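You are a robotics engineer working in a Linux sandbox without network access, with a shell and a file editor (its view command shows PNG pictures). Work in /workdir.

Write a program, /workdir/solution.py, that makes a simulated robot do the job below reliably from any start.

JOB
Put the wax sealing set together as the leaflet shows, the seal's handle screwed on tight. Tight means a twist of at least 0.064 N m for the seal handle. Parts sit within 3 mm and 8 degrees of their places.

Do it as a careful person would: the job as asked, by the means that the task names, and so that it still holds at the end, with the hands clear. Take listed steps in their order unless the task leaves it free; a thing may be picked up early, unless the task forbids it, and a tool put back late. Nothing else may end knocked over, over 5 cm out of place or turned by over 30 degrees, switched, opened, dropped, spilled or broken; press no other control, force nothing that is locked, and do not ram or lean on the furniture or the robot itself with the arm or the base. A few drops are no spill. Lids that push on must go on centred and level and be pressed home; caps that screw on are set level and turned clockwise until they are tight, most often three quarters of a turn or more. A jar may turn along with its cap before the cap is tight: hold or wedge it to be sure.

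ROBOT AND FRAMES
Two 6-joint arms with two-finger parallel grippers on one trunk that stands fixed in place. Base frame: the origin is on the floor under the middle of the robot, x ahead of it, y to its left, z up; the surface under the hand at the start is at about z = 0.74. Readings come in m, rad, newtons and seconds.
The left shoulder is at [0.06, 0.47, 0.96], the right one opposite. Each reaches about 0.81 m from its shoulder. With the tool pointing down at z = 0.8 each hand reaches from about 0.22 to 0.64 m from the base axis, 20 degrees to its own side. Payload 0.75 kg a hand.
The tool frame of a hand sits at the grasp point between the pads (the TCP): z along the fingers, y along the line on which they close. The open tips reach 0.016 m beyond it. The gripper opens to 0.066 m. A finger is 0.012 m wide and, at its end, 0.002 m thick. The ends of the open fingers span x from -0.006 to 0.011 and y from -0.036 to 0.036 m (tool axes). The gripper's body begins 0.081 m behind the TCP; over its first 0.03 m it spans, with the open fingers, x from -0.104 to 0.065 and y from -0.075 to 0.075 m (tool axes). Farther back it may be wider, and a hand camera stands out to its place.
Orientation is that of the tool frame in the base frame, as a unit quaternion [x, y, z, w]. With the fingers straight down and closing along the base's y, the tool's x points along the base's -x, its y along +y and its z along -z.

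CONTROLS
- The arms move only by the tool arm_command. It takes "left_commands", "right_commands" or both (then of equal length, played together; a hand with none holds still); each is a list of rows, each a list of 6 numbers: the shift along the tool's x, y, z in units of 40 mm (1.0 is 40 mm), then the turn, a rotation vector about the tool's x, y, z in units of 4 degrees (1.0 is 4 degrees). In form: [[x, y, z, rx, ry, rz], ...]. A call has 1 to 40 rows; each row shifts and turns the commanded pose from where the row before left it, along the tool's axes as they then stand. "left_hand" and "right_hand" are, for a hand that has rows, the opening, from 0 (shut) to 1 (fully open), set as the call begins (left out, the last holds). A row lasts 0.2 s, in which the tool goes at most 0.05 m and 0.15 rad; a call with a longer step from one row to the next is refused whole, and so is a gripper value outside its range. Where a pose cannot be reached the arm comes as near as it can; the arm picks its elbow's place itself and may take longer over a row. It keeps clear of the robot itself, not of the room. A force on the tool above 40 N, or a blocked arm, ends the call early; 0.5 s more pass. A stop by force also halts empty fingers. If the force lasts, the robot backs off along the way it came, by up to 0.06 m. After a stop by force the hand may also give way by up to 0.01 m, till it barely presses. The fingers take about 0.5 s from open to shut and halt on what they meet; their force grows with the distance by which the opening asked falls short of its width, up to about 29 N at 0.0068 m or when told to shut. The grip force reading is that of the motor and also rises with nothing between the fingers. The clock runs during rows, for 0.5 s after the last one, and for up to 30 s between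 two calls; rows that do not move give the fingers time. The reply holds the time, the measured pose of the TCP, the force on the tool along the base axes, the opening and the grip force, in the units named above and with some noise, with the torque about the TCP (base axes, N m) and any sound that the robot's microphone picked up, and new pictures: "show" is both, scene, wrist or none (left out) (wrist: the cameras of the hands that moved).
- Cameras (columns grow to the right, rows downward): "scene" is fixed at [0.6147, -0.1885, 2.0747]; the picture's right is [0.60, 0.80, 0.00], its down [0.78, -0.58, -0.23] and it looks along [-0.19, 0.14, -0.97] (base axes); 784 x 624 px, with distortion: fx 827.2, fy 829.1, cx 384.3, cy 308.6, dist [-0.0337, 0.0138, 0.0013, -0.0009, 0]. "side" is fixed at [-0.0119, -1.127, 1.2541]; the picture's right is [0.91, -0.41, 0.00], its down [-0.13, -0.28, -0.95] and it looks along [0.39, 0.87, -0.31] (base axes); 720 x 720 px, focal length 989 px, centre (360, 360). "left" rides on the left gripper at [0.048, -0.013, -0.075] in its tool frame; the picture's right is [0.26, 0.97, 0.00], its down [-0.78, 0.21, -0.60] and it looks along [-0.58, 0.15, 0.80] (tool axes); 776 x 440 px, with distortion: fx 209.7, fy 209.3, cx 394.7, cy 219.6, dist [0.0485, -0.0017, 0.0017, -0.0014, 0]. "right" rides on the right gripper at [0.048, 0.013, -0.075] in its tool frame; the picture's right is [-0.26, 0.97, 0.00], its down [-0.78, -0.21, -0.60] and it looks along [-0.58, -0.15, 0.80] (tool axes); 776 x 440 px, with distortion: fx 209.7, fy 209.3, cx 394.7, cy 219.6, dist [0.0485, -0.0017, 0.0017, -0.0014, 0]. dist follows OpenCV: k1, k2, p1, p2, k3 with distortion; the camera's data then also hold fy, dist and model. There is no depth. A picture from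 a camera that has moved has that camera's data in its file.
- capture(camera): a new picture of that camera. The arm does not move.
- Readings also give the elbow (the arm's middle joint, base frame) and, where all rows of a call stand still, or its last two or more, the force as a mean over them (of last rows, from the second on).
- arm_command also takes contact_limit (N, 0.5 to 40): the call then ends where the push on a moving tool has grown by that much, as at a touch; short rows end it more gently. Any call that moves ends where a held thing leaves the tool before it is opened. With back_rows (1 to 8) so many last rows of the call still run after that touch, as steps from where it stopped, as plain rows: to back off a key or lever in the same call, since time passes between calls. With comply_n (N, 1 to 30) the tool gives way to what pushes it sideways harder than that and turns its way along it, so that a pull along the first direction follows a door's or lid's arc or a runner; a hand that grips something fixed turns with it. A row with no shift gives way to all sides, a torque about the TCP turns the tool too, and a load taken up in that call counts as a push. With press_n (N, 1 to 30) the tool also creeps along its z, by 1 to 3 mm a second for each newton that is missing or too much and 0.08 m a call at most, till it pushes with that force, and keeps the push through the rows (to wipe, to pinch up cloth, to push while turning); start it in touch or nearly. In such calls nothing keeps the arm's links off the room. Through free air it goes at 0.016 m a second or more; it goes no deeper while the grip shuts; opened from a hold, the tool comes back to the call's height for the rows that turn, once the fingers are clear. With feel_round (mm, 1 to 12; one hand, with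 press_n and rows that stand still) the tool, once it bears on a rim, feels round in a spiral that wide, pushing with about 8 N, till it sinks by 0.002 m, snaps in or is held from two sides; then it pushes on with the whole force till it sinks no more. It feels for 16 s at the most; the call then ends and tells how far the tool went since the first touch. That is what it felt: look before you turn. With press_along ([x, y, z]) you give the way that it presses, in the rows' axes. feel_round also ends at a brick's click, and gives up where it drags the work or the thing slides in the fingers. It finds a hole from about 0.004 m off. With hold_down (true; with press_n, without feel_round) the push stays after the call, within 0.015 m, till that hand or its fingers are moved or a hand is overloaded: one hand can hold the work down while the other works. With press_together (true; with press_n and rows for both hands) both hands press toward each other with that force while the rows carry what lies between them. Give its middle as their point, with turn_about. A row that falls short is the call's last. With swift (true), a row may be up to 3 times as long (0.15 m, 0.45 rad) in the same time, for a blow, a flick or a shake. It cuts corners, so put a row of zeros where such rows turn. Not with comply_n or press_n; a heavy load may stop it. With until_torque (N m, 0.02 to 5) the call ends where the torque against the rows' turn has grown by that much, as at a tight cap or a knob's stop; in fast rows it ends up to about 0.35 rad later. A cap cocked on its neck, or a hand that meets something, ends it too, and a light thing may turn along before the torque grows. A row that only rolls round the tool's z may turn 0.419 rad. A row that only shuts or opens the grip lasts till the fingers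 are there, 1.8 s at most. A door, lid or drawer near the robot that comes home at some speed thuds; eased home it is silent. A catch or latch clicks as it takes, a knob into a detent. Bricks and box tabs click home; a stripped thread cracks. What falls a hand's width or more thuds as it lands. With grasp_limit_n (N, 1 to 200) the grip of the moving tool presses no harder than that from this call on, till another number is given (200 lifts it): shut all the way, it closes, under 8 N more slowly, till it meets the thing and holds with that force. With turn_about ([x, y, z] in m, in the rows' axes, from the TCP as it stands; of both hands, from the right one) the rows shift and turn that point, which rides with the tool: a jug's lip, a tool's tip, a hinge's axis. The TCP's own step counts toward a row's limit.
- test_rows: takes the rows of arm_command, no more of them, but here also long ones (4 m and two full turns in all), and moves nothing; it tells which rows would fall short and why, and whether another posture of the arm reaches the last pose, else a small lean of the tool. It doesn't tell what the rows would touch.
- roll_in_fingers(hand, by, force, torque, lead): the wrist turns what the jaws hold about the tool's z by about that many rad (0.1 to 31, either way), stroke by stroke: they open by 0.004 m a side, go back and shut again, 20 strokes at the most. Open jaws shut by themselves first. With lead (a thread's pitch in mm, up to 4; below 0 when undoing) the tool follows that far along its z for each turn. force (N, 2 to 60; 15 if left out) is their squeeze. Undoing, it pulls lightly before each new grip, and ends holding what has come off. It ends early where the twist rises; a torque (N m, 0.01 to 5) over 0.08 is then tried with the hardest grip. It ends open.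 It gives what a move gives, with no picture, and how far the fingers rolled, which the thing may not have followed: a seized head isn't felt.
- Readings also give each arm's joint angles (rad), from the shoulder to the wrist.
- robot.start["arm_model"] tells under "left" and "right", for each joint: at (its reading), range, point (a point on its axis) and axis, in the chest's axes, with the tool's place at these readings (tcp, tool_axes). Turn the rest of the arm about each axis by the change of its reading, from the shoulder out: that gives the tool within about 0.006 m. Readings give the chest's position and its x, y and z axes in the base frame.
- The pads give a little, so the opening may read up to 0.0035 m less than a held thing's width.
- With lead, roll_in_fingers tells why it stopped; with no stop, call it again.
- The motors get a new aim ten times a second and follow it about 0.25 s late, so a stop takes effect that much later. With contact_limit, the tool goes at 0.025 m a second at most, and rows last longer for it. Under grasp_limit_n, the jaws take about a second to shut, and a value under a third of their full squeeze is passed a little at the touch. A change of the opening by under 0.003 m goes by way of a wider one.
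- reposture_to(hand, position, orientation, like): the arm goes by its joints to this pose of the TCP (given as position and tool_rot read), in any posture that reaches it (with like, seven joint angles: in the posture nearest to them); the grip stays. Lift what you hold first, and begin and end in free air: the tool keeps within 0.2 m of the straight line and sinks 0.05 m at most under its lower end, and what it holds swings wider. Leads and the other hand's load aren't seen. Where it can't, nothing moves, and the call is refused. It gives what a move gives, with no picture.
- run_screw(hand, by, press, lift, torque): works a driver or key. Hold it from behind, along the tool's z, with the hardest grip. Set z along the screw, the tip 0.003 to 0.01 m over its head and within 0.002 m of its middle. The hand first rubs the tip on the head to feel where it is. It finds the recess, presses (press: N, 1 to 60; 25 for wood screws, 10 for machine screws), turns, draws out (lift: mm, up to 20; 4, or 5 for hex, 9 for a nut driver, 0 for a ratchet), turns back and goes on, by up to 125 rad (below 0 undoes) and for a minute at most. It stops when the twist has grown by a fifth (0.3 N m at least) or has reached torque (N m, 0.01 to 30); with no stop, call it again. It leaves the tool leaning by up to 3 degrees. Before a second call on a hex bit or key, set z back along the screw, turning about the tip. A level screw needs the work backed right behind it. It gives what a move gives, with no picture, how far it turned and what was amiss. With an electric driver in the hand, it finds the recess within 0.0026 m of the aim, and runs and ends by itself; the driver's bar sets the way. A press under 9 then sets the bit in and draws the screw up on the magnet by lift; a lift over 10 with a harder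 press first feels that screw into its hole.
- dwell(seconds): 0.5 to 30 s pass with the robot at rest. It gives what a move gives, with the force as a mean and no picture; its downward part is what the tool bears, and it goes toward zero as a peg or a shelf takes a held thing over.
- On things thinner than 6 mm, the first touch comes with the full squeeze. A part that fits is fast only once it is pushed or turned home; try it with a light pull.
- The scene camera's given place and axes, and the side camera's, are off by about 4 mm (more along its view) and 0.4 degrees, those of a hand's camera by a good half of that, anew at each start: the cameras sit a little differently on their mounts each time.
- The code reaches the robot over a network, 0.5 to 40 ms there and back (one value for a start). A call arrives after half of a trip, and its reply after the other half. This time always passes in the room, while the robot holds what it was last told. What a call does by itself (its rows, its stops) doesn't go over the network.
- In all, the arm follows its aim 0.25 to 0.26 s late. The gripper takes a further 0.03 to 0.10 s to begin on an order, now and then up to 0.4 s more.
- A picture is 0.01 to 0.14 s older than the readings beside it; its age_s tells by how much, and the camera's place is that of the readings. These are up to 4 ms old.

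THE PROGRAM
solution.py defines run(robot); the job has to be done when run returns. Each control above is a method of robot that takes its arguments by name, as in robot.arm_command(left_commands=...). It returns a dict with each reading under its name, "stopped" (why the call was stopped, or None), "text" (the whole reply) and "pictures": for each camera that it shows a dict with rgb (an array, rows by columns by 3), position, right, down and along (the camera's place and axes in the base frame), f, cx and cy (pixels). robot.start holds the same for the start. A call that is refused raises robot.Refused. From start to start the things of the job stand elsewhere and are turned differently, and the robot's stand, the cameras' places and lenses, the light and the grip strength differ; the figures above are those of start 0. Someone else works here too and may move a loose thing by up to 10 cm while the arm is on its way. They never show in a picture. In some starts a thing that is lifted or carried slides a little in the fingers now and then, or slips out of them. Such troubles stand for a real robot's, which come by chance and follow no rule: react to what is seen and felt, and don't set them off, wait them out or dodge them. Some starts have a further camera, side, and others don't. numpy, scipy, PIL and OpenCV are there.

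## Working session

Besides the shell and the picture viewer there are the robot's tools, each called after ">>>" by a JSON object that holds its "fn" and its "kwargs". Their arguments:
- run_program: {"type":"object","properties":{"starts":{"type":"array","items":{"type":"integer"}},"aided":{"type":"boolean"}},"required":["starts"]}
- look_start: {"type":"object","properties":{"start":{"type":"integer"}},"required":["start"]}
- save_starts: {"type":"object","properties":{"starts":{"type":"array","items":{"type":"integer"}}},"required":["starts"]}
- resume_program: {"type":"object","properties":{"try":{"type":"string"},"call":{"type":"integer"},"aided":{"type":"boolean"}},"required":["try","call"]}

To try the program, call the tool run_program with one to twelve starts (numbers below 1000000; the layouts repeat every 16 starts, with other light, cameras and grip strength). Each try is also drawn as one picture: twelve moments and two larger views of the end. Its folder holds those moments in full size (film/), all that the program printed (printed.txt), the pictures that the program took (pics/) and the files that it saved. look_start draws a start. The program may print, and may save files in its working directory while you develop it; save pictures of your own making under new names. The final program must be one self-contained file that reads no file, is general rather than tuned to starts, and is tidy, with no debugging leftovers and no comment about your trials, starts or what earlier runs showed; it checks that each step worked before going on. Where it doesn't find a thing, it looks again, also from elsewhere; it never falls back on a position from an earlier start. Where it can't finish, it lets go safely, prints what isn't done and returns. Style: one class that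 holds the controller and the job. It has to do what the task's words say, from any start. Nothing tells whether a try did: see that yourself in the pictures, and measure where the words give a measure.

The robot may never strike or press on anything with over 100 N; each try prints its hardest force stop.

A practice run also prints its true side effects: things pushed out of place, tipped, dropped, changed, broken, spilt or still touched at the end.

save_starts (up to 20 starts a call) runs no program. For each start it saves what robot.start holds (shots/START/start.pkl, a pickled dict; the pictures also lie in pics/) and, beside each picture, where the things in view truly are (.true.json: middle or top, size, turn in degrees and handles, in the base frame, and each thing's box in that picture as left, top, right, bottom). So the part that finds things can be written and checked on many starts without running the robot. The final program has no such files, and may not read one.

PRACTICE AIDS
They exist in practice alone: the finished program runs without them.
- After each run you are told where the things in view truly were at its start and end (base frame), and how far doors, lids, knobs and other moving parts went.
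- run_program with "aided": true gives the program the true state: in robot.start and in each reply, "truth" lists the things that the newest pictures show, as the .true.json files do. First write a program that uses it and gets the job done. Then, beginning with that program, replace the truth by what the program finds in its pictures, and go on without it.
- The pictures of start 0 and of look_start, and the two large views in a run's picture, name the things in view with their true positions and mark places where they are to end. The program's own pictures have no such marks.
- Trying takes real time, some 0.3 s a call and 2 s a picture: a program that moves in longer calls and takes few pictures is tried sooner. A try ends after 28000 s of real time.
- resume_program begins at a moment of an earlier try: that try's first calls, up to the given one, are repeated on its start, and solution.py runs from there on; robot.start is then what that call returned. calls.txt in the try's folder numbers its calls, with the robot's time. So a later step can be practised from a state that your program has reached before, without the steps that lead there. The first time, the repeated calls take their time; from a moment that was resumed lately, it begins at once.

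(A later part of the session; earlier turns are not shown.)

```bash
cd /workdir; cat src/a_geo.py
```

```text
"""Puts the wax sealing set together: tealight, pillars, ring, spoon, seal head, seal handle.

The program keeps one belief (an extended Kalman filter) about the arms' joint errors, the cameras'
mounts and the pose of every part. Each picture corrects it by matching the parts' edges, and every
grasp and every placing is steered by that belief and checked in a new picture.
"""
from itertools import product
from types import SimpleNamespace

import cv2
import numpy as np
from scipy.optimize import linprog
from scipy.spatial import cKDTree
from scipy.spatial.transform import Rotation

MM, DEG = 1e-3, np.pi / 180
UP = np.array([0.0, 0.0, 1.0])
TABLE, LEAFLET_LEAN = 0.74, 26 * DEG


# ------------------------------------------------------------------ rigid motions

def rot(vector):
    return cv2.Rodrigues(np.array(vector, float))[0]


def rotvec(matrix):
    return Rotation.from_matrix(matrix).as_rotvec()


def pose(position=(0, 0, 0), axes=None):
    T = np.eye(4)
    T[:3, 3] = position
    if axes is not None:
        T[:3, :3] = axes
    return T


def flat(x, y, z, yaw=0.0):
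    return pose((x, y, z), rot((0, 0, yaw)))


def inv(T):
    return pose(-T[:3, :3].T @ T[:3, 3], T[:3, :3].T)


def apply(T, points):
    return np.asarray(points, float) @ T[:3, :3].T + T[:3, 3]


def nudge(T, step):
    """T shifted by step[:3] and turned about its own origin by step[3:], both in the outer axes."""
    return pose(T[:3, 3] + step[:3], rot(step[3:]) @ T[:3, :3])


def gap(A, B):
    """The step that nudges A to B."""
    return np.r_[B[:3, 3] - A[:3, 3], rotvec(B[:3, :3] @ A[:3, :3].T)]


def raised(T, height):
    return pose(T[:3, 3] + height * UP, T[:3, :3])


def yaw_of(T):
    return np.arctan2(T[1, 0], T[0, 0])


def tilt_of(T):
    return np.arccos(np.clip(T[..., 2, 2], -1, 1))


def wrap(angle, period=2 * np.pi):
    return (angle + period / 2) % period - period / 2


def norm(v):
    return np.linalg.norm(v, axis=-1)


def unit(v):
    return v / np.maximum(norm(v), 1e-12)[..., None]


def heading(angle):
    return np.stack([np.cos(angle), np.sin(angle), np.zeros_like(angle, float)], -1)


def circle(radius, height, count=8):
    return radius * heading((np.arange(count) + 0.5) * 2 * np.pi / count) + height * UP


def lever(point):
    """Turns a small motion given at the origin into the same motion given at point."""
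    A = np.eye(6)
    A[:3, 3:] = np.cross(point, np.eye(3))
    return A


def spread(shift, turn):
    """Variances of a pose from its doubt in mm and degrees (one number or three for each)."""
    return np.diag(np.r_[np.ones(3) * shift * MM, np.ones(3) * turn * DEG] ** 2)


# ------------------------------------------------------------------ solids and their edges

def edge_rows(points, tangents, one, other, sharp):
    """Edge samples as rows of point, tangent, the normals of the two faces, and whether they form a crease."""
    return np.stack(np.broadcast_arrays(points, tangents, one, other, np.full(3, float(sharp))), 1)


def lathe(profile, at=(0, 0, 0), axes=None, hole=False, bands=(), unseen=()):
    """A solid of revolution, or a round hole, from (radius, height) pairs in mm, bottom first."""
    r, z = np.array(profile, float).T * MM
    frame = pose(np.array(at) * MM, axes)
    back = inv(frame)
    walls = unit(np.c_[np.diff(z), -np.diff(r)]) * (-1 if hole else 1)
    faces = np.vstack([[0, 1 if hole else -1], walls, [0, 1]])
    rims = [np.zeros((0, 5, 3))]
    for i in set(range(len(r))) - set(unseen):
        out = heading(np.linspace(0, 2 * np.pi, max(16, int(2 * np.pi * r[i] / MM)), endpoint=False))
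        one, other = ((m[0] * out + m[1] * UP) @ frame[:3, :3].T for m in faces[i:i + 2])
        rims.append(edge_rows(apply(frame, r[i] * out + z[i] * UP), np.cross(UP, out) @ frame[:3, :3].T,
                              one, other, faces[i] @ faces[i + 1] < 0.75 or i in bands))
    heights = np.zeros(0) if hole else np.arange(z[0] + MM / 2, z[-1], MM)
    radii, slopes = np.interp(heights, z, r), walls[np.searchsorted(z, heights) - 1]

    def depth(points):
        p = apply(back, points)
        side = np.interp(p[..., 2], z, r) - np.hypot(p[..., 0], p[..., 1])
        return np.minimum(np.minimum(side, z[-1] - p[..., 2] + hole), p[..., 2] - z[0])

    def flanks(eye):
        eye = apply(back, eye)
        cosine = (radii - slopes[:, 1] / slopes[:, 0] * (eye[2] - heights)) / (np.hypot(*eye[:2]) + 1e-9)
        stride = max(1, int(0.6 * norm(eye) / (np.hypot(*eye[:2]) + MM)))
        for side in (-1, 1):
            out = heading(np.arctan2(eye[1], eye[0]) + side * np.arccos(np.clip(cosine, -1, 1)))
            rows = np.stack([radii[:, None] * out + heights[:, None] * UP - back[:3, 3],
                             slopes[:, :1] * UP - slopes[:, 1:] * out, out], 1)
            yield rows[np.abs(cosine) < 0.97][::stride] @ frame[:3, :3].T

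    sides = [apply(frame, circle(radius, height)) for radius, height in zip(radii[4::7], heights[4::7])]
    return SimpleNamespace(hole=hole, depth=depth, rims=np.concatenate(rims), flanks=flanks, sides=sides)


def slab(size, at=(0, 0, 0), radius=0.0, hole=False):
    """A box, or a pocket, with its upright edges rounded; sizes in mm, at is the middle of its base."""
    half, height, at, radius = np.array(size[:2]) / 2 * MM, size[2] * MM, np.array(at) * MM, radius * MM
    arc = np.linspace(0, np.pi / 2, 7) if radius else [0.0]
    corners = np.array([at + np.r_[(half - radius) * sign, 0] + radius * heading(a + k * np.pi / 2)
                        for k, sign in enumerate([(1, 1), (-1, 1), (-1, -1), (1, -1)]) for a in arc])
    sides = np.roll(corners, -1, 0) - corners
    walls = unit(np.cross(sides, UP)) * (-1 if hole else 1)

    def line(start, along, one, other, sharp=True):
        count = max(1, round(norm(along) / MM))
        return edge_rows(start + (np.arange(count)[:, None] + 0.5) / count * along, unit(along), one, other, sharp)

    rims = [line(c, s, w, UP if hole else -UP) for c, s, w in zip(corners, sides, walls)]
    rims += [line(c + height * UP, s, w, UP) for c, s, w in zip(corners, sides, walls)]
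    if not hole:
        rims += [line(c, height * UP, walls[i], walls[i - 1], not radius) for i, c in enumerate(corners)]

    def depth(points):
        p = points - at
        x, y = (np.abs(p[..., k]) - half[k] + radius for k in (0, 1))
        side = radius - np.hypot(np.maximum(x, 0), np.maximum(y, 0)) - np.minimum(np.maximum(x, y), 0)
        return np.minimum(np.minimum(side, height - p[..., 2] + hole), p[..., 2])

    return SimpleNamespace(hole=hole, depth=depth, rims=np.concatenate(rims), flanks=lambda eye: (), sides=[])


def shape(*pieces):
    """Solids less holes, with the box round them all and points on their skin."""
    rims = np.concatenate([piece.rims for piece in pieces])
    body = SimpleNamespace(pieces=pieces, rims=rims, low=rims[:, 0].min(0) - MM, high=rims[:, 0].max(0) + MM)
    top = np.array(list(product(*(np.arange(body.low[k], body.high[k], 5 * MM) for k in (0, 1)), [body.high[2] - MM])))
    sides = [points for piece in pieces for points in piece.sides]
    body.skin = np.concatenate([rims[::4, 0], top[depth_in(body, top) > -0.5 * MM], *sides])
    return body


def depth_in(body, points):
    """About how far the points lie inside a shape; below 0 outside."""
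    depth = np.max([piece.depth(points) for piece in body.pieces if not piece.hole], 0)
    for piece in body.pieces:
        if piece.hole:
            depth = np.minimum(depth, -piece.depth(points))
    return depth


def hidden_by(body, points, eye):
    """Which points a shape hides from eye (all in the shape's frame)."""
    ray = unit(eye - points) + 1e-9
    a, b = (body.low - points) / ray, (body.high - points) / ray
    near = np.maximum(np.minimum(a, b).max(1), 0.3 * MM)
    far = np.minimum(np.maximum(a, b).min(1), norm(eye - points))
    hidden = far > near
    if hidden.any():
        t = near[hidden, None] + (far - near)[hidden, None] * np.linspace(0, 1, 20) ** 1.5
        hidden[hidden] = (depth_in(body, points[hidden, None] + t[..., None] * ray[hidden, None]) > 0.12 * MM).any(1)
    return hidden


# ------------------------------------------------------------------ the arms

SIDES, OTHER = {"left": 1, "right": -1}, {"left": "right", "right": "left"}
UPPER_ARM, FOREARM, HAND = np.array([0.05955, 0, 0.3]), 0.3, 0.1997
LOW, HIGH = np.array([-2.9, -1.75, 0.55, -2.9, 0.2, -2.9]), np.array([2.9, 1.18, 3.0, 2.9, 2.1, 2.9])
STRETCHED = LOW[2] - 0.05
SAG, FRICTION = np.array([0, -16, 7, 0, -7, 0]) * 1e-3, np.array([1.5, 19, 2.5, 1, 1.5, 1.5]) * 1e-3
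STIFFNESS, MOST_LAG = np.array([43, 265, 227, 20, 70, 10]), np.array([35, 60, 90, 35, 70, 35]) * 1e-3
JAW, TIP = 0.066, np.array([2.8, 0, 16.5]) * MM
MOUNTS = {"left": pose(np.array([47.7, -12.6, -75.2]) * MM, rot(np.array([-31.15, -23.96, 72.42]) * DEG)),
          "right": pose(np.array([47.7, 12.6, -75.2]) * MM, rot(np.array([-25.65, -33.38, 100.8]) * DEG))}
FINGER = np.array([[(7.7, 0, 16.6), (7.7, 2.6, 16.5), (-2, 2.6, 16.5), (-2, 0, 16.6)],
                   [(17.6, 4.5, -32), (17.6, 23, -32), (-19.5, 23, -32), (-19.5, 4.8, -32)],
                   [(23, 5, -42), (24, 28, -42), (-23, 28, -42), (-23, 5.8, -42)],
                   [(24, 6, -72), (24, 34, -72), (-30, 34, -60), (-30, 7, -60)]]) * MM
HOUSING = np.array([list(product(x, y, z)) for x, y, z in [
    ((-30, 30), (-75, 75), (-130, -72)), ((30, 65), (-36, 36), (-120, -72)), ((-112, -30), (-32, 32), (-145, -81))]]) * MM
FINGER_EDGES = np.array([[(7.95, 3.2, 15), (13.6, 14.8, -12.6)], [(-3, 0.33, 13.9), (-21.7, 5.4, -38.3)]]) * MM


def shoulder(hand):
    return np.array([0.06, 0.47 * SIDES[hand], 0.96])


def forward(hand, q):
    """The tool's pose at these joint angles, a point on each joint's axis, and the axes."""
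    roll, pitch = -SIDES[hand] * UP, np.array([0.0, 1.0, 0.0])
    links = (0 * UP, UPPER_ARM, FOREARM * UP, 0 * UP, 0 * UP, HAND * UP)
    R, p, points, axes = np.eye(3), shoulder(hand), [], []
    for axis, angle, link in zip((roll, pitch, pitch, roll, pitch, roll), q, links):
        points.append(p)
        axes.append(R @ axis)
        R = R @ rot(axis * angle)
        p = p + R @ link
    return pose(p, R), np.array(points), np.array(axes)


def jacobian(hand, q, point):
    """How the tool moves at a point (base frame) with each joint."""
    _, points, axes = forward(hand, q)
    return np.c_[np.cross(axes, point - points), axes].T


def backward(hand, T):
    """The joint angles for poses of the tool, elbow up; the arm is stretched where it falls short."""
    x, y, z = np.moveaxis(T[..., :3, 3] - HAND * T[..., :3, 2] - shoulder(hand), -1, 0)
    upper, crank = norm(UPPER_ARM), np.arctan2(UPPER_ARM[0], UPPER_ARM[2])
    bend = np.arccos(np.clip((x * x + y * y + z * z - upper ** 2 - FOREARM ** 2) / (2 * upper * FOREARM), -1, 1))
    swing = np.arctan2(y, x)
    lift = np.arctan2(np.hypot(x, y), z) - np.arctan2(FOREARM * np.sin(bend), upper + FOREARM * np.cos(bend))
    out, sine, cosine = heading(swing), np.sin(lift + bend)[..., None], np.cos(lift + bend)[..., None]
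    M = np.stack([cosine * out - sine * UP, np.cross(UP, out), sine * out + cosine * UP], -2) @ T[..., :3, :3]
    s = -SIDES[hand]
    return np.stack([s * swing, lift - crank, bend + crank, s * np.arctan2(M[..., 1, 2], M[..., 0, 2]),
                     tilt_of(M), s * np.arctan2(M[..., 2, 1], -M[..., 2, 0])], -1)


def bearing(hand, point):
    """The azimuth of a point as seen from a shoulder."""
    return np.arctan2(*(point - shoulder(hand))[1::-1])


def pointing(tip, azimuth, lean):
    """The tool's pose with the fingertips at tip, leaning toward azimuth, closing along a level line."""
    R = rot((0, 0, azimuth)) @ rot((0, np.pi - lean, 0))
    return pose(np.asarray(tip) - R @ TIP, R)


def both_fingers(points, width):
    """Points of one finger, given from its inner face, on both fingers at this opening."""
    return np.array([(points + [0, width / 2, 0]) * [1, side, 1] for side in (1, -1)])


def depth_in_hand(points, width):
    """About how far points (tool frame) lie inside the hand; below 0 outside."""
    x, y, z = points[:, 0], np.abs(points[:, 1]) - width / 2, points[:, 2]
    front, back, inner, outer = (np.interp(-z, -FINGER[:, 0, 2], FINGER[:, corner, axis])
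                                 for corner, axis in ((0, 0), (2, 0), (0, 1), (1, 1)))
    depths = [np.min([front - x, x - back, y - inner, 0.9 * (outer - y), FINGER[0, 0, 2] - z], 0)]
    return np.max(depths + [np.minimum(points - box[0], box[-1] - points).min(1) for box in HOUSING], 0)


# ------------------------------------------------------------------ the parts

STOVE, POCKET = np.array([-36, 0, 0]), np.array([54, 0, 0])
HOLES = 31 * heading(np.array([90, 210, 330]) * DEG)
RACK_HOLES = np.array([pose((x * MM, 0, 4.7 * MM)) for x in (-69, -23, 23, 69)])
PILLARS = ("pillar 1", "pillar 2", "pillar 3")
RODS = (*PILLARS, "handle")
SHAPES = {
    "board": shape(slab((170, 92, 14), radius=10.3), lathe([(19.6, 11.3), (19.6, 14)], STOVE, hole=True),
                   slab((25, 25, 3.6), POCKET + 10.4 * UP, hole=True),
                   *(lathe([(4, 6), (4, 14)], STOVE + at, hole=True, unseen=[0]) for at in HOLES)),
    "rack": shape(slab((180, 50, 11.7))),
    "tealight": shape(lathe([(18.7, 0), (18.7, 15)])),
    **dict.fromkeys(PILLARS, shape(lathe([(2.9, 0), (3.9, 1.8), (3.9, 7)], unseen=[2]), lathe([(6, 7), (6, 49)]),
                                   lathe([(3.9, 49), (3.9, 54.2), (2.9, 56)], unseen=[0]))),
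    "ring": shape(lathe([(42, 0), (42, 9.7)]), lathe([(17, 0), (17, 9.7)], hole=True),
                  *(lathe([(4.4, 0), (4.4, 9.7)], at, hole=True) for at in HOLES)),
    "spoon": shape(lathe([(20.9, -1.8), (20.9, 0)]), lathe([(10, -14), (16, -1.8)], unseen=[1]),
                   lathe([(14.8, -1), (14.8, 0)], hole=True, unseen=[0]), slab((24.5, 5.7, 1.8), (32.9, 0, -1.8)),
                   lathe([(3.5, 0), (5.7, 7), (5.7, 55.3)], (44.9, 0, 0.3), rot((0, 88 * DEG, 0)))),
    "head": shape(slab((23.8, 23.8, 12)), lathe([(2, 12), (2, 20.6)], unseen=[0])),
    "handle": shape(lathe([(7, 0), (7, 13.3), (6.3, 23.5), (11.6, 41.2), (11.85, 56.7), (8.9, 63.8)], bands=[1])),
}


def grips(pinch, width, azimuths=range(0, 360, 15), aside=(0,), rolls=(0,), cost=0.0):
    """Ways to take a part (mm, degrees), each as the tool's pose on it, the part's width there and a cost.

    pinch: where the fingertips take it; azimuths, aside, rolls: how the hand may face, stand off and roll.
    """
    return [(pointing((pinch + off * heading((azimuth + 90) * DEG) + 2 * np.sin(2 * lean) * UP) * MM, azimuth * DEG, lean)
             @ pose(TIP) @ pose(axes=rot((roll * DEG, 0, 0))) @ pose(-TIP), width * MM, cost)
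            for off, azimuth, lean, roll in product(aside, azimuths, np.arange(0, 71, 5) * DEG, rolls)]


def side_grips(heights, width):
    """Ways to take a rod that lies with its x axis down: at these heights, at any slant, the hand either way round."""
    return [(flat(0, 0, height * MM, roll * DEG) @ pointing((2.5 * MM, 0, 0), 0, slant * DEG) @ pose(TIP)
             @ flat(0, 0, 0, turn) @ pose(-TIP), width * MM, 1.0)
            for height, roll, slant, turn in product(heights, (-15, 0, 15), range(20, 161, 5), (0, np.pi))]


def labellings(name, T):
    """The turns that leave a part at T as it is and suit its grips: a fallen rod gets its x axis down."""
    if name not in RODS or tilt_of(T) < 45 * DEG:
        return [pose()]
    roll = flat(0, 0, 0, np.arctan2(-T[2, 1], -T[2, 0]))
    return [roll, roll @ pose(56 * MM * UP, rot((np.pi, 0, 0)))][:1 + (name in PILLARS)]


def part(seat, turns, entry, ways, short=0.0):
    """How a part is handled (mm, degrees).

    seat: its place on the board; turns: by how much it may be turned there; entry: how far over its seat
    it first meets the work; ways: its grips; short: how far over its seat it is let go.
    """
    seats = [flat(*np.array(seat[:3], float) * MM, (seat[3] + turn) * DEG) for turn in range(0, 360, turns)]
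    grasps, widths, costs = map(np.array, zip(*ways))
    return SimpleNamespace(seats=np.array(seats), turns=turns * DEG, entry=entry * MM, short=short * MM,
                           grasps=grasps, widths=widths, costs=costs)


PARTS = {
    "tealight": part((-36, 0, 11.3, 0), 15, 2.7, grips((0, 0, 8), 37.5)),
    **{name: part((*(STOVE + at)[:2], 7, 0), 15, 7, grips((0, 0, 30), 12) + side_grips((28, 39), 12))
       for name, at in zip(PILLARS, HOLES)},
    "ring": part((-36, 0, 56, 0), 120, 7, grips((0, 0, 4), 25, aside=(-29.5, 29.5))),
    "spoon": part((-36, 0, 67.5, -35), 360, 12, grips((62, 0, -2), 11.4, (0, 180), rolls=range(-30, 31, 10)), 5),
    "head": part((54, 0, 10.4, 0), 90, 3.6, grips((0, 0, 7.5), 24, (0, 90, 180, 270)) + grips((0, 0, 14.5), 4, cost=0.8)),
    "handle": part((54, 0, 27.3, 0), 15, 3.7, grips((0, 0, 43), 23.5) + side_grips([47], 23.5)),
}
UNDER = {"ring": PILLARS, "handle": ("head",)}
RING_HOLES = np.concatenate([piece.rims[len(piece.rims) // 2:] for piece in SHAPES["ring"].pieces[2:]])
KNOB, PAD, HANDLE_HOME = np.array([0, 0, 52]) * MM, np.array([0, 0, 8]) * MM, 23.4 * MM


# ------------------------------------------------------------------ pictures

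def make_view(picture):
    """A picture with its lens, the place given for it, and an empty mask of what hides the room."""
    u, _, v = np.linalg.svd(np.column_stack([picture["right"], picture["down"], picture["along"]]))
    rgb = np.asarray(picture["rgb"])
    return SimpleNamespace(
        rgb=rgb, size=np.array(rgb.shape[1::-1]), given=pose(picture["position"], u @ v),
        focal=np.array([picture["f"], picture.get("fy", picture["f"])]),
        centre=np.array([picture["cx"], picture["cy"]]), dist=np.array(picture.get("dist", np.zeros(5)), float),
        tones=cv2.GaussianBlur(rgb.astype(np.float32), (0, 0), 0.6), masked=np.zeros(rgb.shape[:2], np.uint8),
        maps={})


def project(view, points):
    """Pixels of points given in the camera's frame."""
    z = np.maximum(points[..., 2], 1e-3)
    x, y = np.clip(points[..., 0] / z, -3, 3), np.clip(points[..., 1] / z, -3, 3)
    k1, k2, p1, p2, k3 = view.dist
    r = x * x + y * y
    gain = 1 + r * (k1 + r * (k2 + r * k3))
    return np.stack([x * gain + 2 * p1 * x * y + p2 * (r + 2 * x * x),
                     y * gain + 2 * p2 * x * y + p1 * (r + 2 * y * y)], -1) * view.focal + view.centre


def shows(view, pixels):
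    index = np.clip(np.rint(pixels), 0, view.size - 1).astype(int)
    return ((pixels > 3) & (pixels < view.size - 4)).all(-1) & (view.masked[index[..., 1], index[..., 0]] == 0)


def mask_hull(view, points, margin):
    hull = cv2.convexHull(np.rint(project(view, points.reshape(-1, 3))).astype(np.int32))
    cv2.fillConvexPoly(view.masked, hull, 1)
    cv2.polylines(view.masked, [hull], True, 1, 2 * margin + 1)


def outline(view, body, T, others=()):
    """The edges that the view shows of a shape at T (camera frame), as rows of point, tangent, outward."""
    eye = inv(T)[:3, 3]
    stride = max(1, round(2.4 * norm(eye - (body.low + body.high) / 2) / view.focal[0] / MM))
    rims = body.rims[::stride]
    one, other = (((eye - rims[:, 0]) * rims[:, k]).sum(1) > 0 for k in (2, 3))
    border = one != other
    edge = border | (one & other & (rims[:, 4, 0] > 0))
    rows = np.stack([rims[:, 0], rims[:, 1], (rims[:, 2] + rims[:, 3]) * border[:, None]], 1)[edge]
    rows = np.concatenate([rows] + [f[::stride] for piece in body.pieces for f in piece.flanks(eye)])
    seen = apply(T, rows[:, 0])
    rows = rows[(seen[:, 2] > 0.02) & shows(view, project(view, seen))]
    for blocker, U in [(body, T), *others]:
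        back = inv(U)
        rows = rows[~hidden_by(blocker, apply(back @ T, rows[:, 0]), back[:3, 3])]
    if len(rows) < 2:
        return rows
    pixels, normals = edge_pixels(view, T, rows)
    a, b = cKDTree(pixels).query_pairs(3.2, output_type="ndarray").T
    aside = np.abs(((pixels[a] - pixels[b]) * normals[a]).sum(1))
    behind = np.abs(((rows[a, 0] - rows[b, 0]) * unit(eye - rows[a, 0])).sum(1))
    twins = (np.abs((normals[a] * normals[b]).sum(1)) > 0.9) & ((aside > 0.6) | (behind > 2 * stride * MM))
    blurred = np.r_[a[twins], b[twins]]
    return np.delete(rows, blurred[norm(rows[blurred, 2]) == 0], 0)


def edge_pixels(view, T, rows):
    """Where edge rows fall in the picture, and their normals there, pointing out of the shape."""
    pixels, ahead, out = (project(view, apply(T, rows[:, 0] + step * 1e-4)) for step in (0, rows[:, 1], rows[:, 2]))
    normals = unit(ahead - pixels)[:, ::-1] * [1, -1]
    return pixels, normals * np.where(((out - pixels) * normals).sum(1) < 0, -1, 1)[:, None]


def find_edges(view, pixels, normals, reach):
    """For each pixel the offset of the likeliest edge along its normal, and that edge's strength."""
    offsets = np.arange(-reach - 1, reach + 1.01, 0.5)
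    profile = 0
    for side in (-0.7, 0.7):
        at = (pixels + side * normals[:, ::-1] * [1, -1])[:, None] + normals[:, None] * offsets[:, None]
        profile = profile + cv2.remap(view.tones, at.astype(np.float32), None, cv2.INTER_CUBIC,
                                      borderMode=cv2.BORDER_REPLICATE) / 2
    scale = 2 * np.sqrt(np.maximum(profile.mean(1, keepdims=True), 0) + 8)
    strength = norm((profile[:, 2:] - profile[:, :-2]) / scale)
    middle = strength[:, 1:-1]
    peak = (middle >= strength[:, :-2]) & (middle > strength[:, 2:])
    best = (peak * np.sqrt(middle) * np.exp(-0.5 * (offsets[2:-2] / (0.6 * reach)) ** 2)).argmax(1)
    index = np.arange(len(pixels))
    a, b, c = (strength[index, best + k] for k in range(3))
    return offsets[best + 2] + np.clip(0.25 * (c - a) / np.maximum(2 * b - a - c, 1e-6), -0.25, 0.25), b * peak[index, best]


def edge_maps(view, blur):
    """How much each pixel looks like an edge, as a vector at twice the angle of the edge's normal."""
    if not view.maps:
        roots = np.sqrt(view.tones + 8)
        dx, dy = cv2.Sobel(roots, -1, 1, 0, scale=1 / 8), cv2.Sobel(roots, -1, 0, 1, scale=1 / 8)
        xx, xy, yy = (cv2.transform(a * b, np.ones((1, 3))) for a, b in ((dx, dx), (dx, dy), (dy, dy)))
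        strength = np.sqrt(xx + yy) + 1e-6
        gain = strength / (strength + 0.35) / (cv2.magnitude(xx - yy, 2 * xy) + 1e-6)
        gain *= np.minimum(strength / cv2.dilate(strength, np.ones((3, 3))), 1) ** 2 * (view.masked == 0)
        view.maps[0] = np.dstack([(xx - yy) * gain, 2 * xy * gain])
    if blur not in view.maps:
        view.maps[blur] = cv2.GaussianBlur(view.maps[0], (0, 0), blur) * (1 + blur)
    return view.maps[blur]


def edge_scores(view, poses, rows, blur):
    """How well the edge rows fit the picture at each of many poses (camera frame)."""
    turn, shift = poses[:, :3, :3].transpose(0, 2, 1), poses[:, None, :3, 3]
    pixels = project(view, rows[:, 0] @ turn + shift)
    x, y = np.moveaxis(unit(project(view, (rows[:, 0] + 1e-4 * rows[:, 1]) @ turn + shift) - pixels), -1, 0)
    found = cv2.remap(edge_maps(view, blur), pixels.astype(np.float32), None, cv2.INTER_LINEAR)
    return np.maximum(found[..., 0] * (y * y - x * x) - found[..., 1] * 2 * x * y, -0.05).mean(1)


def nudged_poses(T, steps):
    poses = np.tile(T, (len(steps), 1, 1))
    poses[:, :3, :3] = Rotation.from_rotvec(steps[:, 3:]).as_matrix() @ T[:3, :3]
    poses[:, :3, 3] += steps[:, :3]
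    return poses


def search_edges(view, T, rows, doubt, pixels, rng):
    """The step from T, drawn by its doubt (that many pixels wide), at which the edge rows fit best."""
    rows = rows[::max(1, len(rows) // 70)]
    root = np.linalg.cholesky(doubt)
    best, width, count = np.zeros((1, 6)), 1.2, int(np.clip(250 * pixels, 400, 3000))
    while True:
        draws = np.r_[best, best[rng.integers(len(best), size=count)] + width * rng.normal(size=(count, 6))]
        blur = int(np.clip(round(width * pixels / 3), 1, 3))
        scores = edge_scores(view, nudged_poses(T, draws @ root.T), rows, blur) - 0.002 * (draws ** 2).sum(1)
        best = draws[np.argsort(-scores)[:12]]
        if width * pixels < 1.0:
            return root @ best[0]
        width, count = width * 0.45, max(400, count * 2 // 3)


def pixel_slopes(view, T, rows, normals):
    """How far each edge row moves along its normal in the picture for a step of T."""
    points = apply(T, rows[:, 0])
    slopes = np.column_stack([((project(view, points + step) - project(view, points)) * normals).sum(1) / 1e-5
                              for step in np.eye(3) * 1e-5])
    return np.c_[slopes, np.cross(points - T[:3, 3], slopes)]


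def fit_edges(view, T, rows, doubt, step):
    """Refines the step from T; gives it, the picture's information on it, and the share of edges found."""
    prior = np.zeros((7, 7))
    prior[:6, :6], prior[6, 6] = np.linalg.inv(doubt), 1 / 0.25 ** 2
    guess, border = np.r_[step, 0.0], norm(rows[:, 2]) > 0
    for reach in (3, 2, 1.5):
        U = nudge(T, guess[:6])
        pixels, normals = edge_pixels(view, U, rows)
        slopes = np.c_[pixel_slopes(view, U, rows, normals), border]
        offsets, strength = find_edges(view, pixels, normals, reach)
        wanted = offsets + slopes[:, :6] @ guess[:6]
        trust = np.clip(strength / 0.25 - 0.6, 0, 1) / (0.3 ** 2 * max(2, len(rows) / 40))
        for _ in range(3):
            misses = wanted - slopes @ guess
            weights = trust / (1 + (misses / (reach / 3)) ** 2) ** 2
            information = slopes.T @ (slopes * weights[:, None])
            guess = np.linalg.solve(information + prior, slopes.T @ (weights * wanted))
    swell = information[:6, 6]
    return (guess[:6], information[:6, :6] - np.outer(swell, swell) / (information[6, 6] + prior[6, 6]),
            np.mean((np.abs(misses) < 0.8) & (strength > 0.25)))


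def locate(view, T, rows, doubt, rng):
    """Finds edge rows near the pose T (camera frame): the pose, the information on it, the share of edges."""
    doubt = doubt + spread(0.1, 0.1)
    slopes = pixel_slopes(view, T, rows, edge_pixels(view, T, rows)[1])
    pixels = np.sqrt(np.mean((slopes @ doubt * slopes).sum(1)))
    step = search_edges(view, T, rows, doubt, pixels, rng) if pixels > 0.9 else np.zeros(6)
    step, information, share = fit_edges(view, T, rows, doubt, step)
    return SimpleNamespace(pose=nudge(T, step), information=information, share=share)
```

```bash
cd /workdir; cat src/a_scene.py src/b_belief.py
```

```text
# ------------------------------------------------------------------ the table from above

GRAIN, CORNER, EXTENT = 1.5 * MM, np.array([0.78, 0.48]), (640, 380)
DARK_WOOD, LIGHT_WOOD = [(0.22, -0.13, -0.5, 0.1, 0.09, 0.35)], [(0.19, -0.28, 0.08, 0.09, 0.1, 0.25)]
WHITE = [(0.01, -0.03, 0.4, 0.08, 0.12, 0.17)]
RED = [(0.5, -0.1, -0.55, 0.15, 0.15, 0.4), (0.85, -0.08, -1.1, 0.25, 0.15, 0.45)]
BRASS = [(0.25, -1.0, -0.1, 0.15, 0.3, 0.55), (0.08, -0.35, 0.1, 0.07, 0.15, 0.45), *WHITE]
BARE = [(0, 0, -0.15, 0.06, 0.06, 0.4)]


def looks(tint, patches, period, *rests, gaps=()):
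    """How a thing shows from above: its colour at these points, after what turn it looks the same, how it lies.

    A tint lists log(red / green), log(blue / green) and log(green) against the table, then their tolerances.
    A rest is a height and a pitch (mm, degrees). Gaps are points at which it has another colour.
    """
    return SimpleNamespace(tint=np.array(tint), patches=np.array(patches) * MM, gaps=np.reshape(gaps, (-1, 3)) * MM,
                           period=period * DEG, rests=[pose((0, 0, z * MM), rot((0, pitch * DEG, 0))) for z, pitch in rests])


LOOKS = {
    "board": looks(DARK_WOOD, list(product((15, 30, 75), (-35, -22, 22, 35), [14])), 360, (0, 0),
                   gaps=STOVE + circle(10, 12)),
    "rack": looks(LIGHT_WOOD, list(product((-84, -46, 0, 46, 84), (-18, 18), [11.7])), 180, (0, 0)),
    "ring": looks(DARK_WOOD, circle(23, 9.7), 120, (0, 0), gaps=HOLES + 8 * UP),
    "spoon": looks(RED, circle(6, -5), 360, (15, 6.6)),
    "tealight": looks(WHITE, circle(11, 15), 0, (0, 0)),
    "handle": looks(RED, circle(5, 52), 0, (0, 0), (7, 83.5)),
    "head": looks(BRASS, circle(8, 12), 90, (0, 0)),
    **dict.fromkeys(PILLARS, looks(BRASS, list(product([0], (-3.7, 0, 3.7), range(12, 45, 8))), 0, (6, 90), (0, 0))),
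}


def on_table(column, row):
    return np.stack(np.broadcast_arrays(CORNER[0] - GRAIN * row, CORNER[1] - GRAIN * column, TABLE), -1)


def lifted(points, eye, height):
    """Where the rays from eye to these points pass that high over the table."""
    return eye + (points - eye) * (1 - height / (eye[2] - TABLE))


def overhead(view, T):
    """The view of a camera at T, redrawn as if it looked straight down, with its colours against the table's."""
    points = on_table(*np.meshgrid(*map(np.arange, EXTENT)))
    source = project(view, apply(inv(T), points)).astype(np.float32)
    cy, cx = (CORNER - T[:2, 3]) / GRAIN
    top = make_view(dict(rgb=cv2.remap(view.rgb, source, None, cv2.INTER_CUBIC), position=T[:3, 3], cx=cx, cy=cy,
                         right=(0, -1, 0), down=(-1, 0, 0), along=(0, 0, -1), f=(T[2, 3] - TABLE) / GRAIN))
    top.masked[~shows(view, source)] = 1
    colours = np.log(top.tones + 8) @ np.array([[1, 0, 0], [-1, -1, 1], [0, 1, 0]], np.float32)
    middle = (np.abs(points[..., :2] - (0.47, 0)) < (0.12, 0.3)).all(-1) & (top.masked == 0)
    top.colours = colours - np.median(colours[middle], 0)
    return top


def tinted(colours, tint):
    """How well colours fit a tint, from 0 to 1."""
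    return np.max([np.exp(-0.5 * (((colours - t[:3]) / t[3:]) ** 2).sum(-1)) for t in np.array(tint, np.float32)], 0)


def likely_places(top, name, rest, farthest):
    """The poses on the table, up to so far ahead, at which a thing resting that way best fits the view from above."""
    look, eye, body = LOOKS[name], top.given[:3, 3], SHAPES[name]
    period = look.period if tilt_of(rest) < 0.5 else 2 * np.pi
    anchor = apply(rest, look.patches.mean(0))
    centred = pose(anchor * [-1, -1, 0]) @ rest
    reach = norm(apply(centred, body.skin)[:, :2]).max()
    half = int(reach / GRAIN / (1 - 0.07 / (eye[2] - TABLE))) + 16
    layers = [np.maximum(edge_maps(top, 1) @ np.float32(way[:2]), -0.05) for way in circle(1, 0, 12)]
    colour = tinted(top.colours, look.tint)
    layers = np.pad(layers + [0.4 * colour, -0.2 * cv2.blur(colour, (3, 3))], ((0, 0), (half, half), (half, half)))
    unmasked = SimpleNamespace(**{**vars(top), "masked": 0 * top.masked})
    best, yaws = np.zeros((2, *EXTENT[::-1]), np.float32)
    for yaw in np.linspace(0, period, int(period * reach / (3 * GRAIN)) + 1, endpoint=False):
        T = inv(top.given) @ flat(*np.clip(eye[:2], (0.4, -0.1), (0.5, 0.1)), TABLE, yaw) @ centred
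        rows = outline(unmasked, body, T)
        pixels, normals = edge_pixels(top, T, rows[::len(rows) // 150 + 1])
        ways = np.floor(np.arctan2(*normals.T[::-1]) / np.pi * 12).astype(int) % 12
        patches, gaps = (project(top, apply(T, points)) for points in (look.patches, look.gaps))
        score = np.zeros_like(best)
        for at, kinds in ((pixels, ways), (patches, [12] * len(patches)), (gaps, [13] * len(gaps))):
            at = np.clip(np.rint(at - project(top, apply(T, look.patches.mean(0)))).astype(int) + half, 0, 2 * half)
            for k, (x, y) in zip(kinds, at):
                cv2.scaleAdd(layers[k, y:y + EXTENT[1], x:x + EXTENT[0]], 1 / len(at), score, score)
        yaws[score > best], best = yaw, np.maximum(best, score)
    best[:int((CORNER[0] - farthest) / GRAIN)] = 0
    peaks = np.argwhere((best == cv2.dilate(best, np.ones((15, 15)))) & (best > 0.3))
    for row, column in peaks[np.argsort(-best[tuple(peaks.T)])[:15]]:
        yield flat(*lifted(on_table(column, row), eye, anchor[2])[:2], TABLE, yaws[row, column]) @ centred


def standing_places(view, back, name, centre, farthest):
    """The poses near centre at which a tall round thing, standing on the table, best fits a view (back: its frame)."""
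    steps = np.arange(-0.12, 0.12, MM)
    points = np.r_[centre[:2], TABLE] + np.stack(np.broadcast_arrays(steps[:, None], steps, 0), -1).reshape(-1, 3)
    facing = np.arctan2(*(points - inv(back)[:3, 3]).T[1::-1])
    poses = nudged_poses(pose(), np.c_[points, facing[:, None] * UP])
    plain = shows(view, project(view, apply(back, points + 0.03 * UP))) & (points[:, 0] < farthest)
    rows = outline(view, SHAPES[name], back @ poses[np.argmin(norm(points[:, :2] - centre[:2]) + ~plain)])
    if len(rows) >= 12:
        scores = [edge_scores(view, back @ some, rows[::len(rows) // 60 + 1], 1) for some in np.array_split(poses, 4)]
        scores = (plain * np.concatenate(scores)).reshape(len(steps), -1)
        peaks = np.flatnonzero((scores == cv2.dilate(scores, np.ones((7, 7)))) & (scores > 0.1))
        yield from poses[peaks[np.argsort(-scores.flat[peaks])[:20]]]


def leaflet_foot(top, board):
    """How far ahead the leaflet stands: the first long edge across the table behind the board."""
    far, y = apply(board, SHAPES["board"].skin)[:, 0].max(), np.linspace(-0.17, 0.17, 110)
    feet, slants = np.arange(far + 0.008, far + 0.16, GRAIN), np.linspace(-0.1, 0.1, 21)
    x = feet[:, None, None] + slants[:, None] * y
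    pixels = np.stack(np.broadcast_arrays(CORNER[1] - board[1, 3] - y, CORNER[0] - x), -1) / GRAIN
    level = -cv2.remap(edge_maps(top, 1)[..., 0], pixels.reshape(-1, len(y), 2).astype(np.float32), None, cv2.INTER_LINEAR)
    lines = level.mean(1).reshape(x.shape[:2]).max(1)
    return feet[np.argmax(lines > max(0.2, 0.5 * lines.max()))]


BLOCKS = [hand + suffix for hand in SIDES for suffix in (" joints", "", " camera")] + ["scene", *SHAPES]
SLOT = {name: slice(6 * i, 6 * i + 6) for i, name in enumerate(BLOCKS)}
FIT_DOUBT, NO_DOUBT, RESTING = spread(0.1, 0.1), spread(0, 0), spread((2, 2, 0.1), (0.05, 0.05, 3))
SHIFTED, SLID = spread((4, 4, 0.3), (0.3, 0.3, 6)), spread((2.5, 0.3, 2.5), (1, 7, 1))
JOLTED, SWAYED = spread(3, 5), spread(3, 0.5)
ABSENT, FOUND, PLAIN, FAINT = 0.42, 0.55, 0.75, {"tealight": 0.8}
CLEARANCE, PLAY, RELEASE, STROKE_OPENING = 0.016, 0.019, 0.014, 0.04
AWKWARD, WOBBLY = 20.0, 2.0
FIRM_TWIST, ROLL_FRICTION = 0.14, 0.03


class Assembler:
    """The controller and the job. A step that fails raises RuntimeError, and is tried again."""

    def __init__(self, robot):
        self.robot, self.reply = robot, robot.start
        self.rng = np.random.default_rng(0)
        self.local, self.parent = {}, {}
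        self.cov = np.zeros((6 * len(BLOCKS),) * 2)
        self.offset = {hand: np.zeros(6) for hand in SIDES}
        self.joints = {hand: self.read_joints(hand) for hand in SIDES}
        self.aim = {hand: self.joints[hand].copy() for hand in SIDES}
        self.lag = {hand: SAG.copy() for hand in SIDES}
        self.friction = {hand: FRICTION.copy() for hand in SIDES}
        self.way = {hand: np.zeros(6) for hand in SIDES}
        for hand in SIDES:
            self.suppose(hand, None, pose(), spread(1, 0.2))
            self.suppose(hand + " camera", hand, MOUNTS[hand], spread(2.3, 0.2))
            self.loosen(hand + " joints", np.diag(np.repeat([1.2, 2.8], 3) * DEG) ** 2)
        self.suppose("scene", None, make_view(robot.start["pictures"]["scene"]).given, spread((4, 4, 7), 0.4))
        self.calibrated, self.aligned = set(), set()
        self.lost, self.doubted, self.missed, self.left_at = set(SHAPES), set(), [], {}
        self.fumbles, self.turned, self.tight = 0, 0.0, False
        self.clutter, self.ground, self.leaflet = np.zeros((0, 3)), np.zeros((0, 3)), 0.59

    # -------------------------------------------------------------- the belief

    def suppose(self, name, parent, T, doubt):
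        """Forgets what was known of a thing and takes it to be at T in its parent's frame."""
        self.local[name], self.parent[name] = T, parent
        self.cov[SLOT[name]] = self.cov[:, SLOT[name]] = 0
        self.loosen(name, doubt)

    def loosen(self, name, doubt):
        self.cov[SLOT[name], SLOT[name]] += doubt

    def frame(self, name):
        """A thing's pose in the base frame, and how it moves (at the base's origin) with the belief."""
        J = np.zeros((6, len(self.cov)))
        if name is None:
            return pose(), J
        if name in SIDES:
            q = self.joints[name] + self.offset[name]
            outer, J[:, SLOT[name + " joints"]] = forward(name, q)[0], jacobian(name, q, np.zeros(3))
        else:
            outer, J = self.frame(self.parent[name])
        T = outer @ self.local[name]
        J[:, SLOT[name]] = lever(-T[:3, 3]) @ np.kron(np.eye(2), outer[:3, :3])
        return T, J

    def where(self, name):
        return self.frame(name)[0]

    def relative(self, name, other):
        """A thing's pose in another's frame, and how a step of it there follows from the belief."""
        (T, J), (U, K) = self.frame(name), self.frame(other)
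        return inv(U) @ T, np.kron(np.eye(2), U[:3, :3].T) @ lever(T[:3, 3]) @ (J - K)

    def attach(self, name, parent):
        """From now on the thing moves with this parent."""
        change = np.eye(len(self.cov))
        self.local[name], change[SLOT[name]] = self.relative(name, parent)
        self.parent[name], self.cov = parent, change @ self.cov @ change.T

    def relabel(self, name, turn):
        """Gives a part other axes, by a turn that leaves its shape as it is."""
        T, change = self.local[name], np.eye(len(self.cov))
        change[SLOT[name], SLOT[name]] = lever(T[:3, :3] @ turn[:3, 3])
        self.local[name], self.cov = T @ turn, change @ self.cov @ change.T

    def correct(self, name, other, found, information):
        """Takes in that a thing is at the pose found in another's frame, with that information."""
        total = np.zeros(len(self.cov))
        for _ in range(3):
            T, J = self.relative(name, other)
            gain = self.cov @ J.T
            doubt = J @ gain + FIT_DOUBT
            change = gain @ np.linalg.solve(doubt, gap(T, found) + J @ total) - total
            total += change
            for hand in SIDES:
                self.offset[hand] += change[SLOT[hand + " joints"]]
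            for thing in self.local:
                self.local[thing] = nudge(self.local[thing], change[SLOT[thing]])
        self.cov -= gain @ np.linalg.solve(np.eye(6) + information @ doubt, information) @ gain.T
        self.cov = (self.cov + self.cov.T) / 2

    def read_joints(self, hand):
        return backward(hand, pose(self.reply[hand + "_position"],
                                   Rotation.from_quat(self.reply[hand + "_tool_rot"]).as_matrix()))

    def width(self, hand):
        return self.reply[hand + "_grip_width"]

    def note_joints(self, hand, q):
        """The arm has gone to these readings; the farther it went, the less is known of its errors."""
        change = np.abs(q - self.joints[hand])
        self.joints[hand] = q
        self.loosen(hand + " joints", np.diag(np.minimum(change, 0.6)) * (0.15 * DEG) ** 2)
        kept = np.exp(-change @ [2, 2, 1, 0.5, 0.5, 0.3])
        self.cov[SLOT[hand]] *= kept
        self.cov[:, SLOT[hand]] *= kept
        self.local[hand] = nudge(pose(), kept * gap(pose(), self.local[hand]))
        self.loosen(hand, (1 - kept ** 2) * spread(1, 0.2) + spread(0.1, 0.02))

    # -------------------------------------------------------------- seeing

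    def parts(self):
        return [name for name in SHAPES if name in self.local]

    def edges_of(self, view, name, T=None):
        """The edge rows that the view should show of a thing, where it is believed to be or at T."""
        back = inv(self.where(view.camera))
        others = [(SHAPES[other], back @ self.where(other)) for other in self.parts() if other != name]
        return outline(view, SHAPES[name], back @ (self.where(name) if T is None else T), others)

    def measure(self, view, name, rows, extra=NO_DOUBT):
        """Fits a thing's edge rows to the picture, within the belief's doubt and an extra one of its own or the hand's."""
        T, J = self.relative(name, view.camera)
        loose = self.parent[view.camera] if extra is SWAYED else name
        fit = locate(view, T, rows, J @ self.cov @ J.T + J[:, SLOT[loose]] @ extra @ J[:, SLOT[loose]].T, self.rng)
        fit.loose, fit.extra, fit.share = loose, extra, fit.share / FAINT.get(name, 1)
        return fit

    def accept(self, view, name, fit):
        self.loosen(fit.loose, fit.extra)
        self.correct(name, view.camera, fit.pose, fit.information)

    def turn_ring(self, view):
        """Only its three small holes tell how the ring is turned, so all turns are tried."""
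        T, turns = self.relative("ring", view.camera)[0], np.arange(-60, 60) * DEG
        scores = edge_scores(view, np.array([T @ flat(0, 0, 0, turn) for turn in turns]), RING_HOLES, 1)
        if scores.max() > 1.15 * scores[np.abs(turns) < 2.5 * DEG].max() + 0.01:
            self.local["ring"] = self.local["ring"] @ flat(0, 0, 0, turns[scores.argmax()])

    def take_in(self, view, needed=()):
        """Matches every part that the view shows enough of, the plainest first; gives those found.

        A needed part that fits poorly is sought more widely. A part on the board that does not show is doubted.
        """
        counts = {name: len(self.edges_of(view, name)) for name in self.parts()}
        found = []
        for name in sorted(counts, key=counts.get, reverse=True):
            if counts[name] < 20 or len(rows := self.edges_of(view, name)) < 20:
                continue
            fit = self.measure(view, name, rows)
            moved, upset = SLID if self.parent[name] in SIDES else SHIFTED, JOLTED if name in PARTS else SWAYED
            for extra, below, least in [(NO_DOUBT, PLAIN, FOUND), (moved, 0.9, 0.6), (upset, 0.7, 0.7), (5 * moved, 0.7, PLAIN)]:
                if name in needed and fit.share < below:
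                    wider = self.measure(view, name, rows, extra)
                    fit = wider if wider.share > max(fit.share + 0.08, least) else fit
            if fit.share >= (FOUND if name in needed else PLAIN):
                self.accept(view, name, fit)
                if name == "ring" and name in needed:
                    self.turn_ring(view)
                self.doubted.discard(name)
                found.append(name)
            elif fit.share < ABSENT and len(rows) > 50 and self.parent[name] == "board":
                self.doubted.add(name)
        return found

    def find_fingers(self, view, hand):
        """Finds how the camera sits on the hand from the fingers' edges."""
        ends = both_fingers(FINGER_EDGES, self.width(hand)).reshape(-1, 2, 3)
        rows = np.array([(a + t * (b - a), unit(b - a), 0 * a) for a, b in ends for t in np.linspace(0, 1, 20)])
        fit = self.measure(view, hand, rows)
        if fit.share >= PLAIN:
            self.accept(view, hand, fit)
            self.calibrated.add(hand)

    def capture(self, camera):
        """A new view, taken at rest: the scene camera's with the arms masked, or a hand's with its fingers masked."""
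        self.take_reply(self.robot.dwell(seconds=0.5))
        view = make_view(self.robot.capture(camera=camera)["pictures"][camera])
        view.camera = camera + " camera" * (camera in SIDES)
        if camera in SIDES:
            self.note_joints(camera, backward(camera, view.given @ inv(MOUNTS[camera])))
            if camera not in self.calibrated:
                self.find_fingers(view, camera)
            for finger in apply(inv(self.local[view.camera]), both_fingers(FINGER, self.width(camera))):
                for k in range(len(finger) - 1):
                    mask_hull(view, finger[k:k + 2], 3)
        for hand in SIDES if camera == "scene" else ():
            back, joints = inv(self.where(camera)), forward(hand, self.joints[hand])[1]
            for box in [*HOUSING, *both_fingers(FINGER, self.width(hand))]:
                mask_hull(view, apply(back @ self.where(hand), box), 7)
            for link in (joints[1:3], joints[2:4], np.array([joints[4], apply(self.where(hand), -0.13 * UP)])):
                mask_hull(view, apply(back, link), 42)
        return view

    def look(self, hand, *needed, wanted=()):
        """Takes a picture with a hand's camera into the belief; it has to show the needed parts."""
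        if name := self.held(hand):
            if not self.holds(hand, name):
                raise RuntimeError(f"the {name} has slipped from the fingers")
            self.loosen(name, spread(0.15, 0.3))
        found = self.take_in(self.capture(hand), {*needed, *wanted})
        if missing := set(needed) - set(found):
            raise self.loss("not where it should be", *missing)
        return found

    def loss(self, trouble, *names):
        """Counts these things as lost, notes where they were missed, and gives the error to raise."""
        self.lost.update(names)
        self.missed += [(name, apply(self.where(name), LOOKS[name].patches.mean(0))[:2]) for name in names]
        return RuntimeError(f"{trouble}: {', '.join(sorted(names))}")
```

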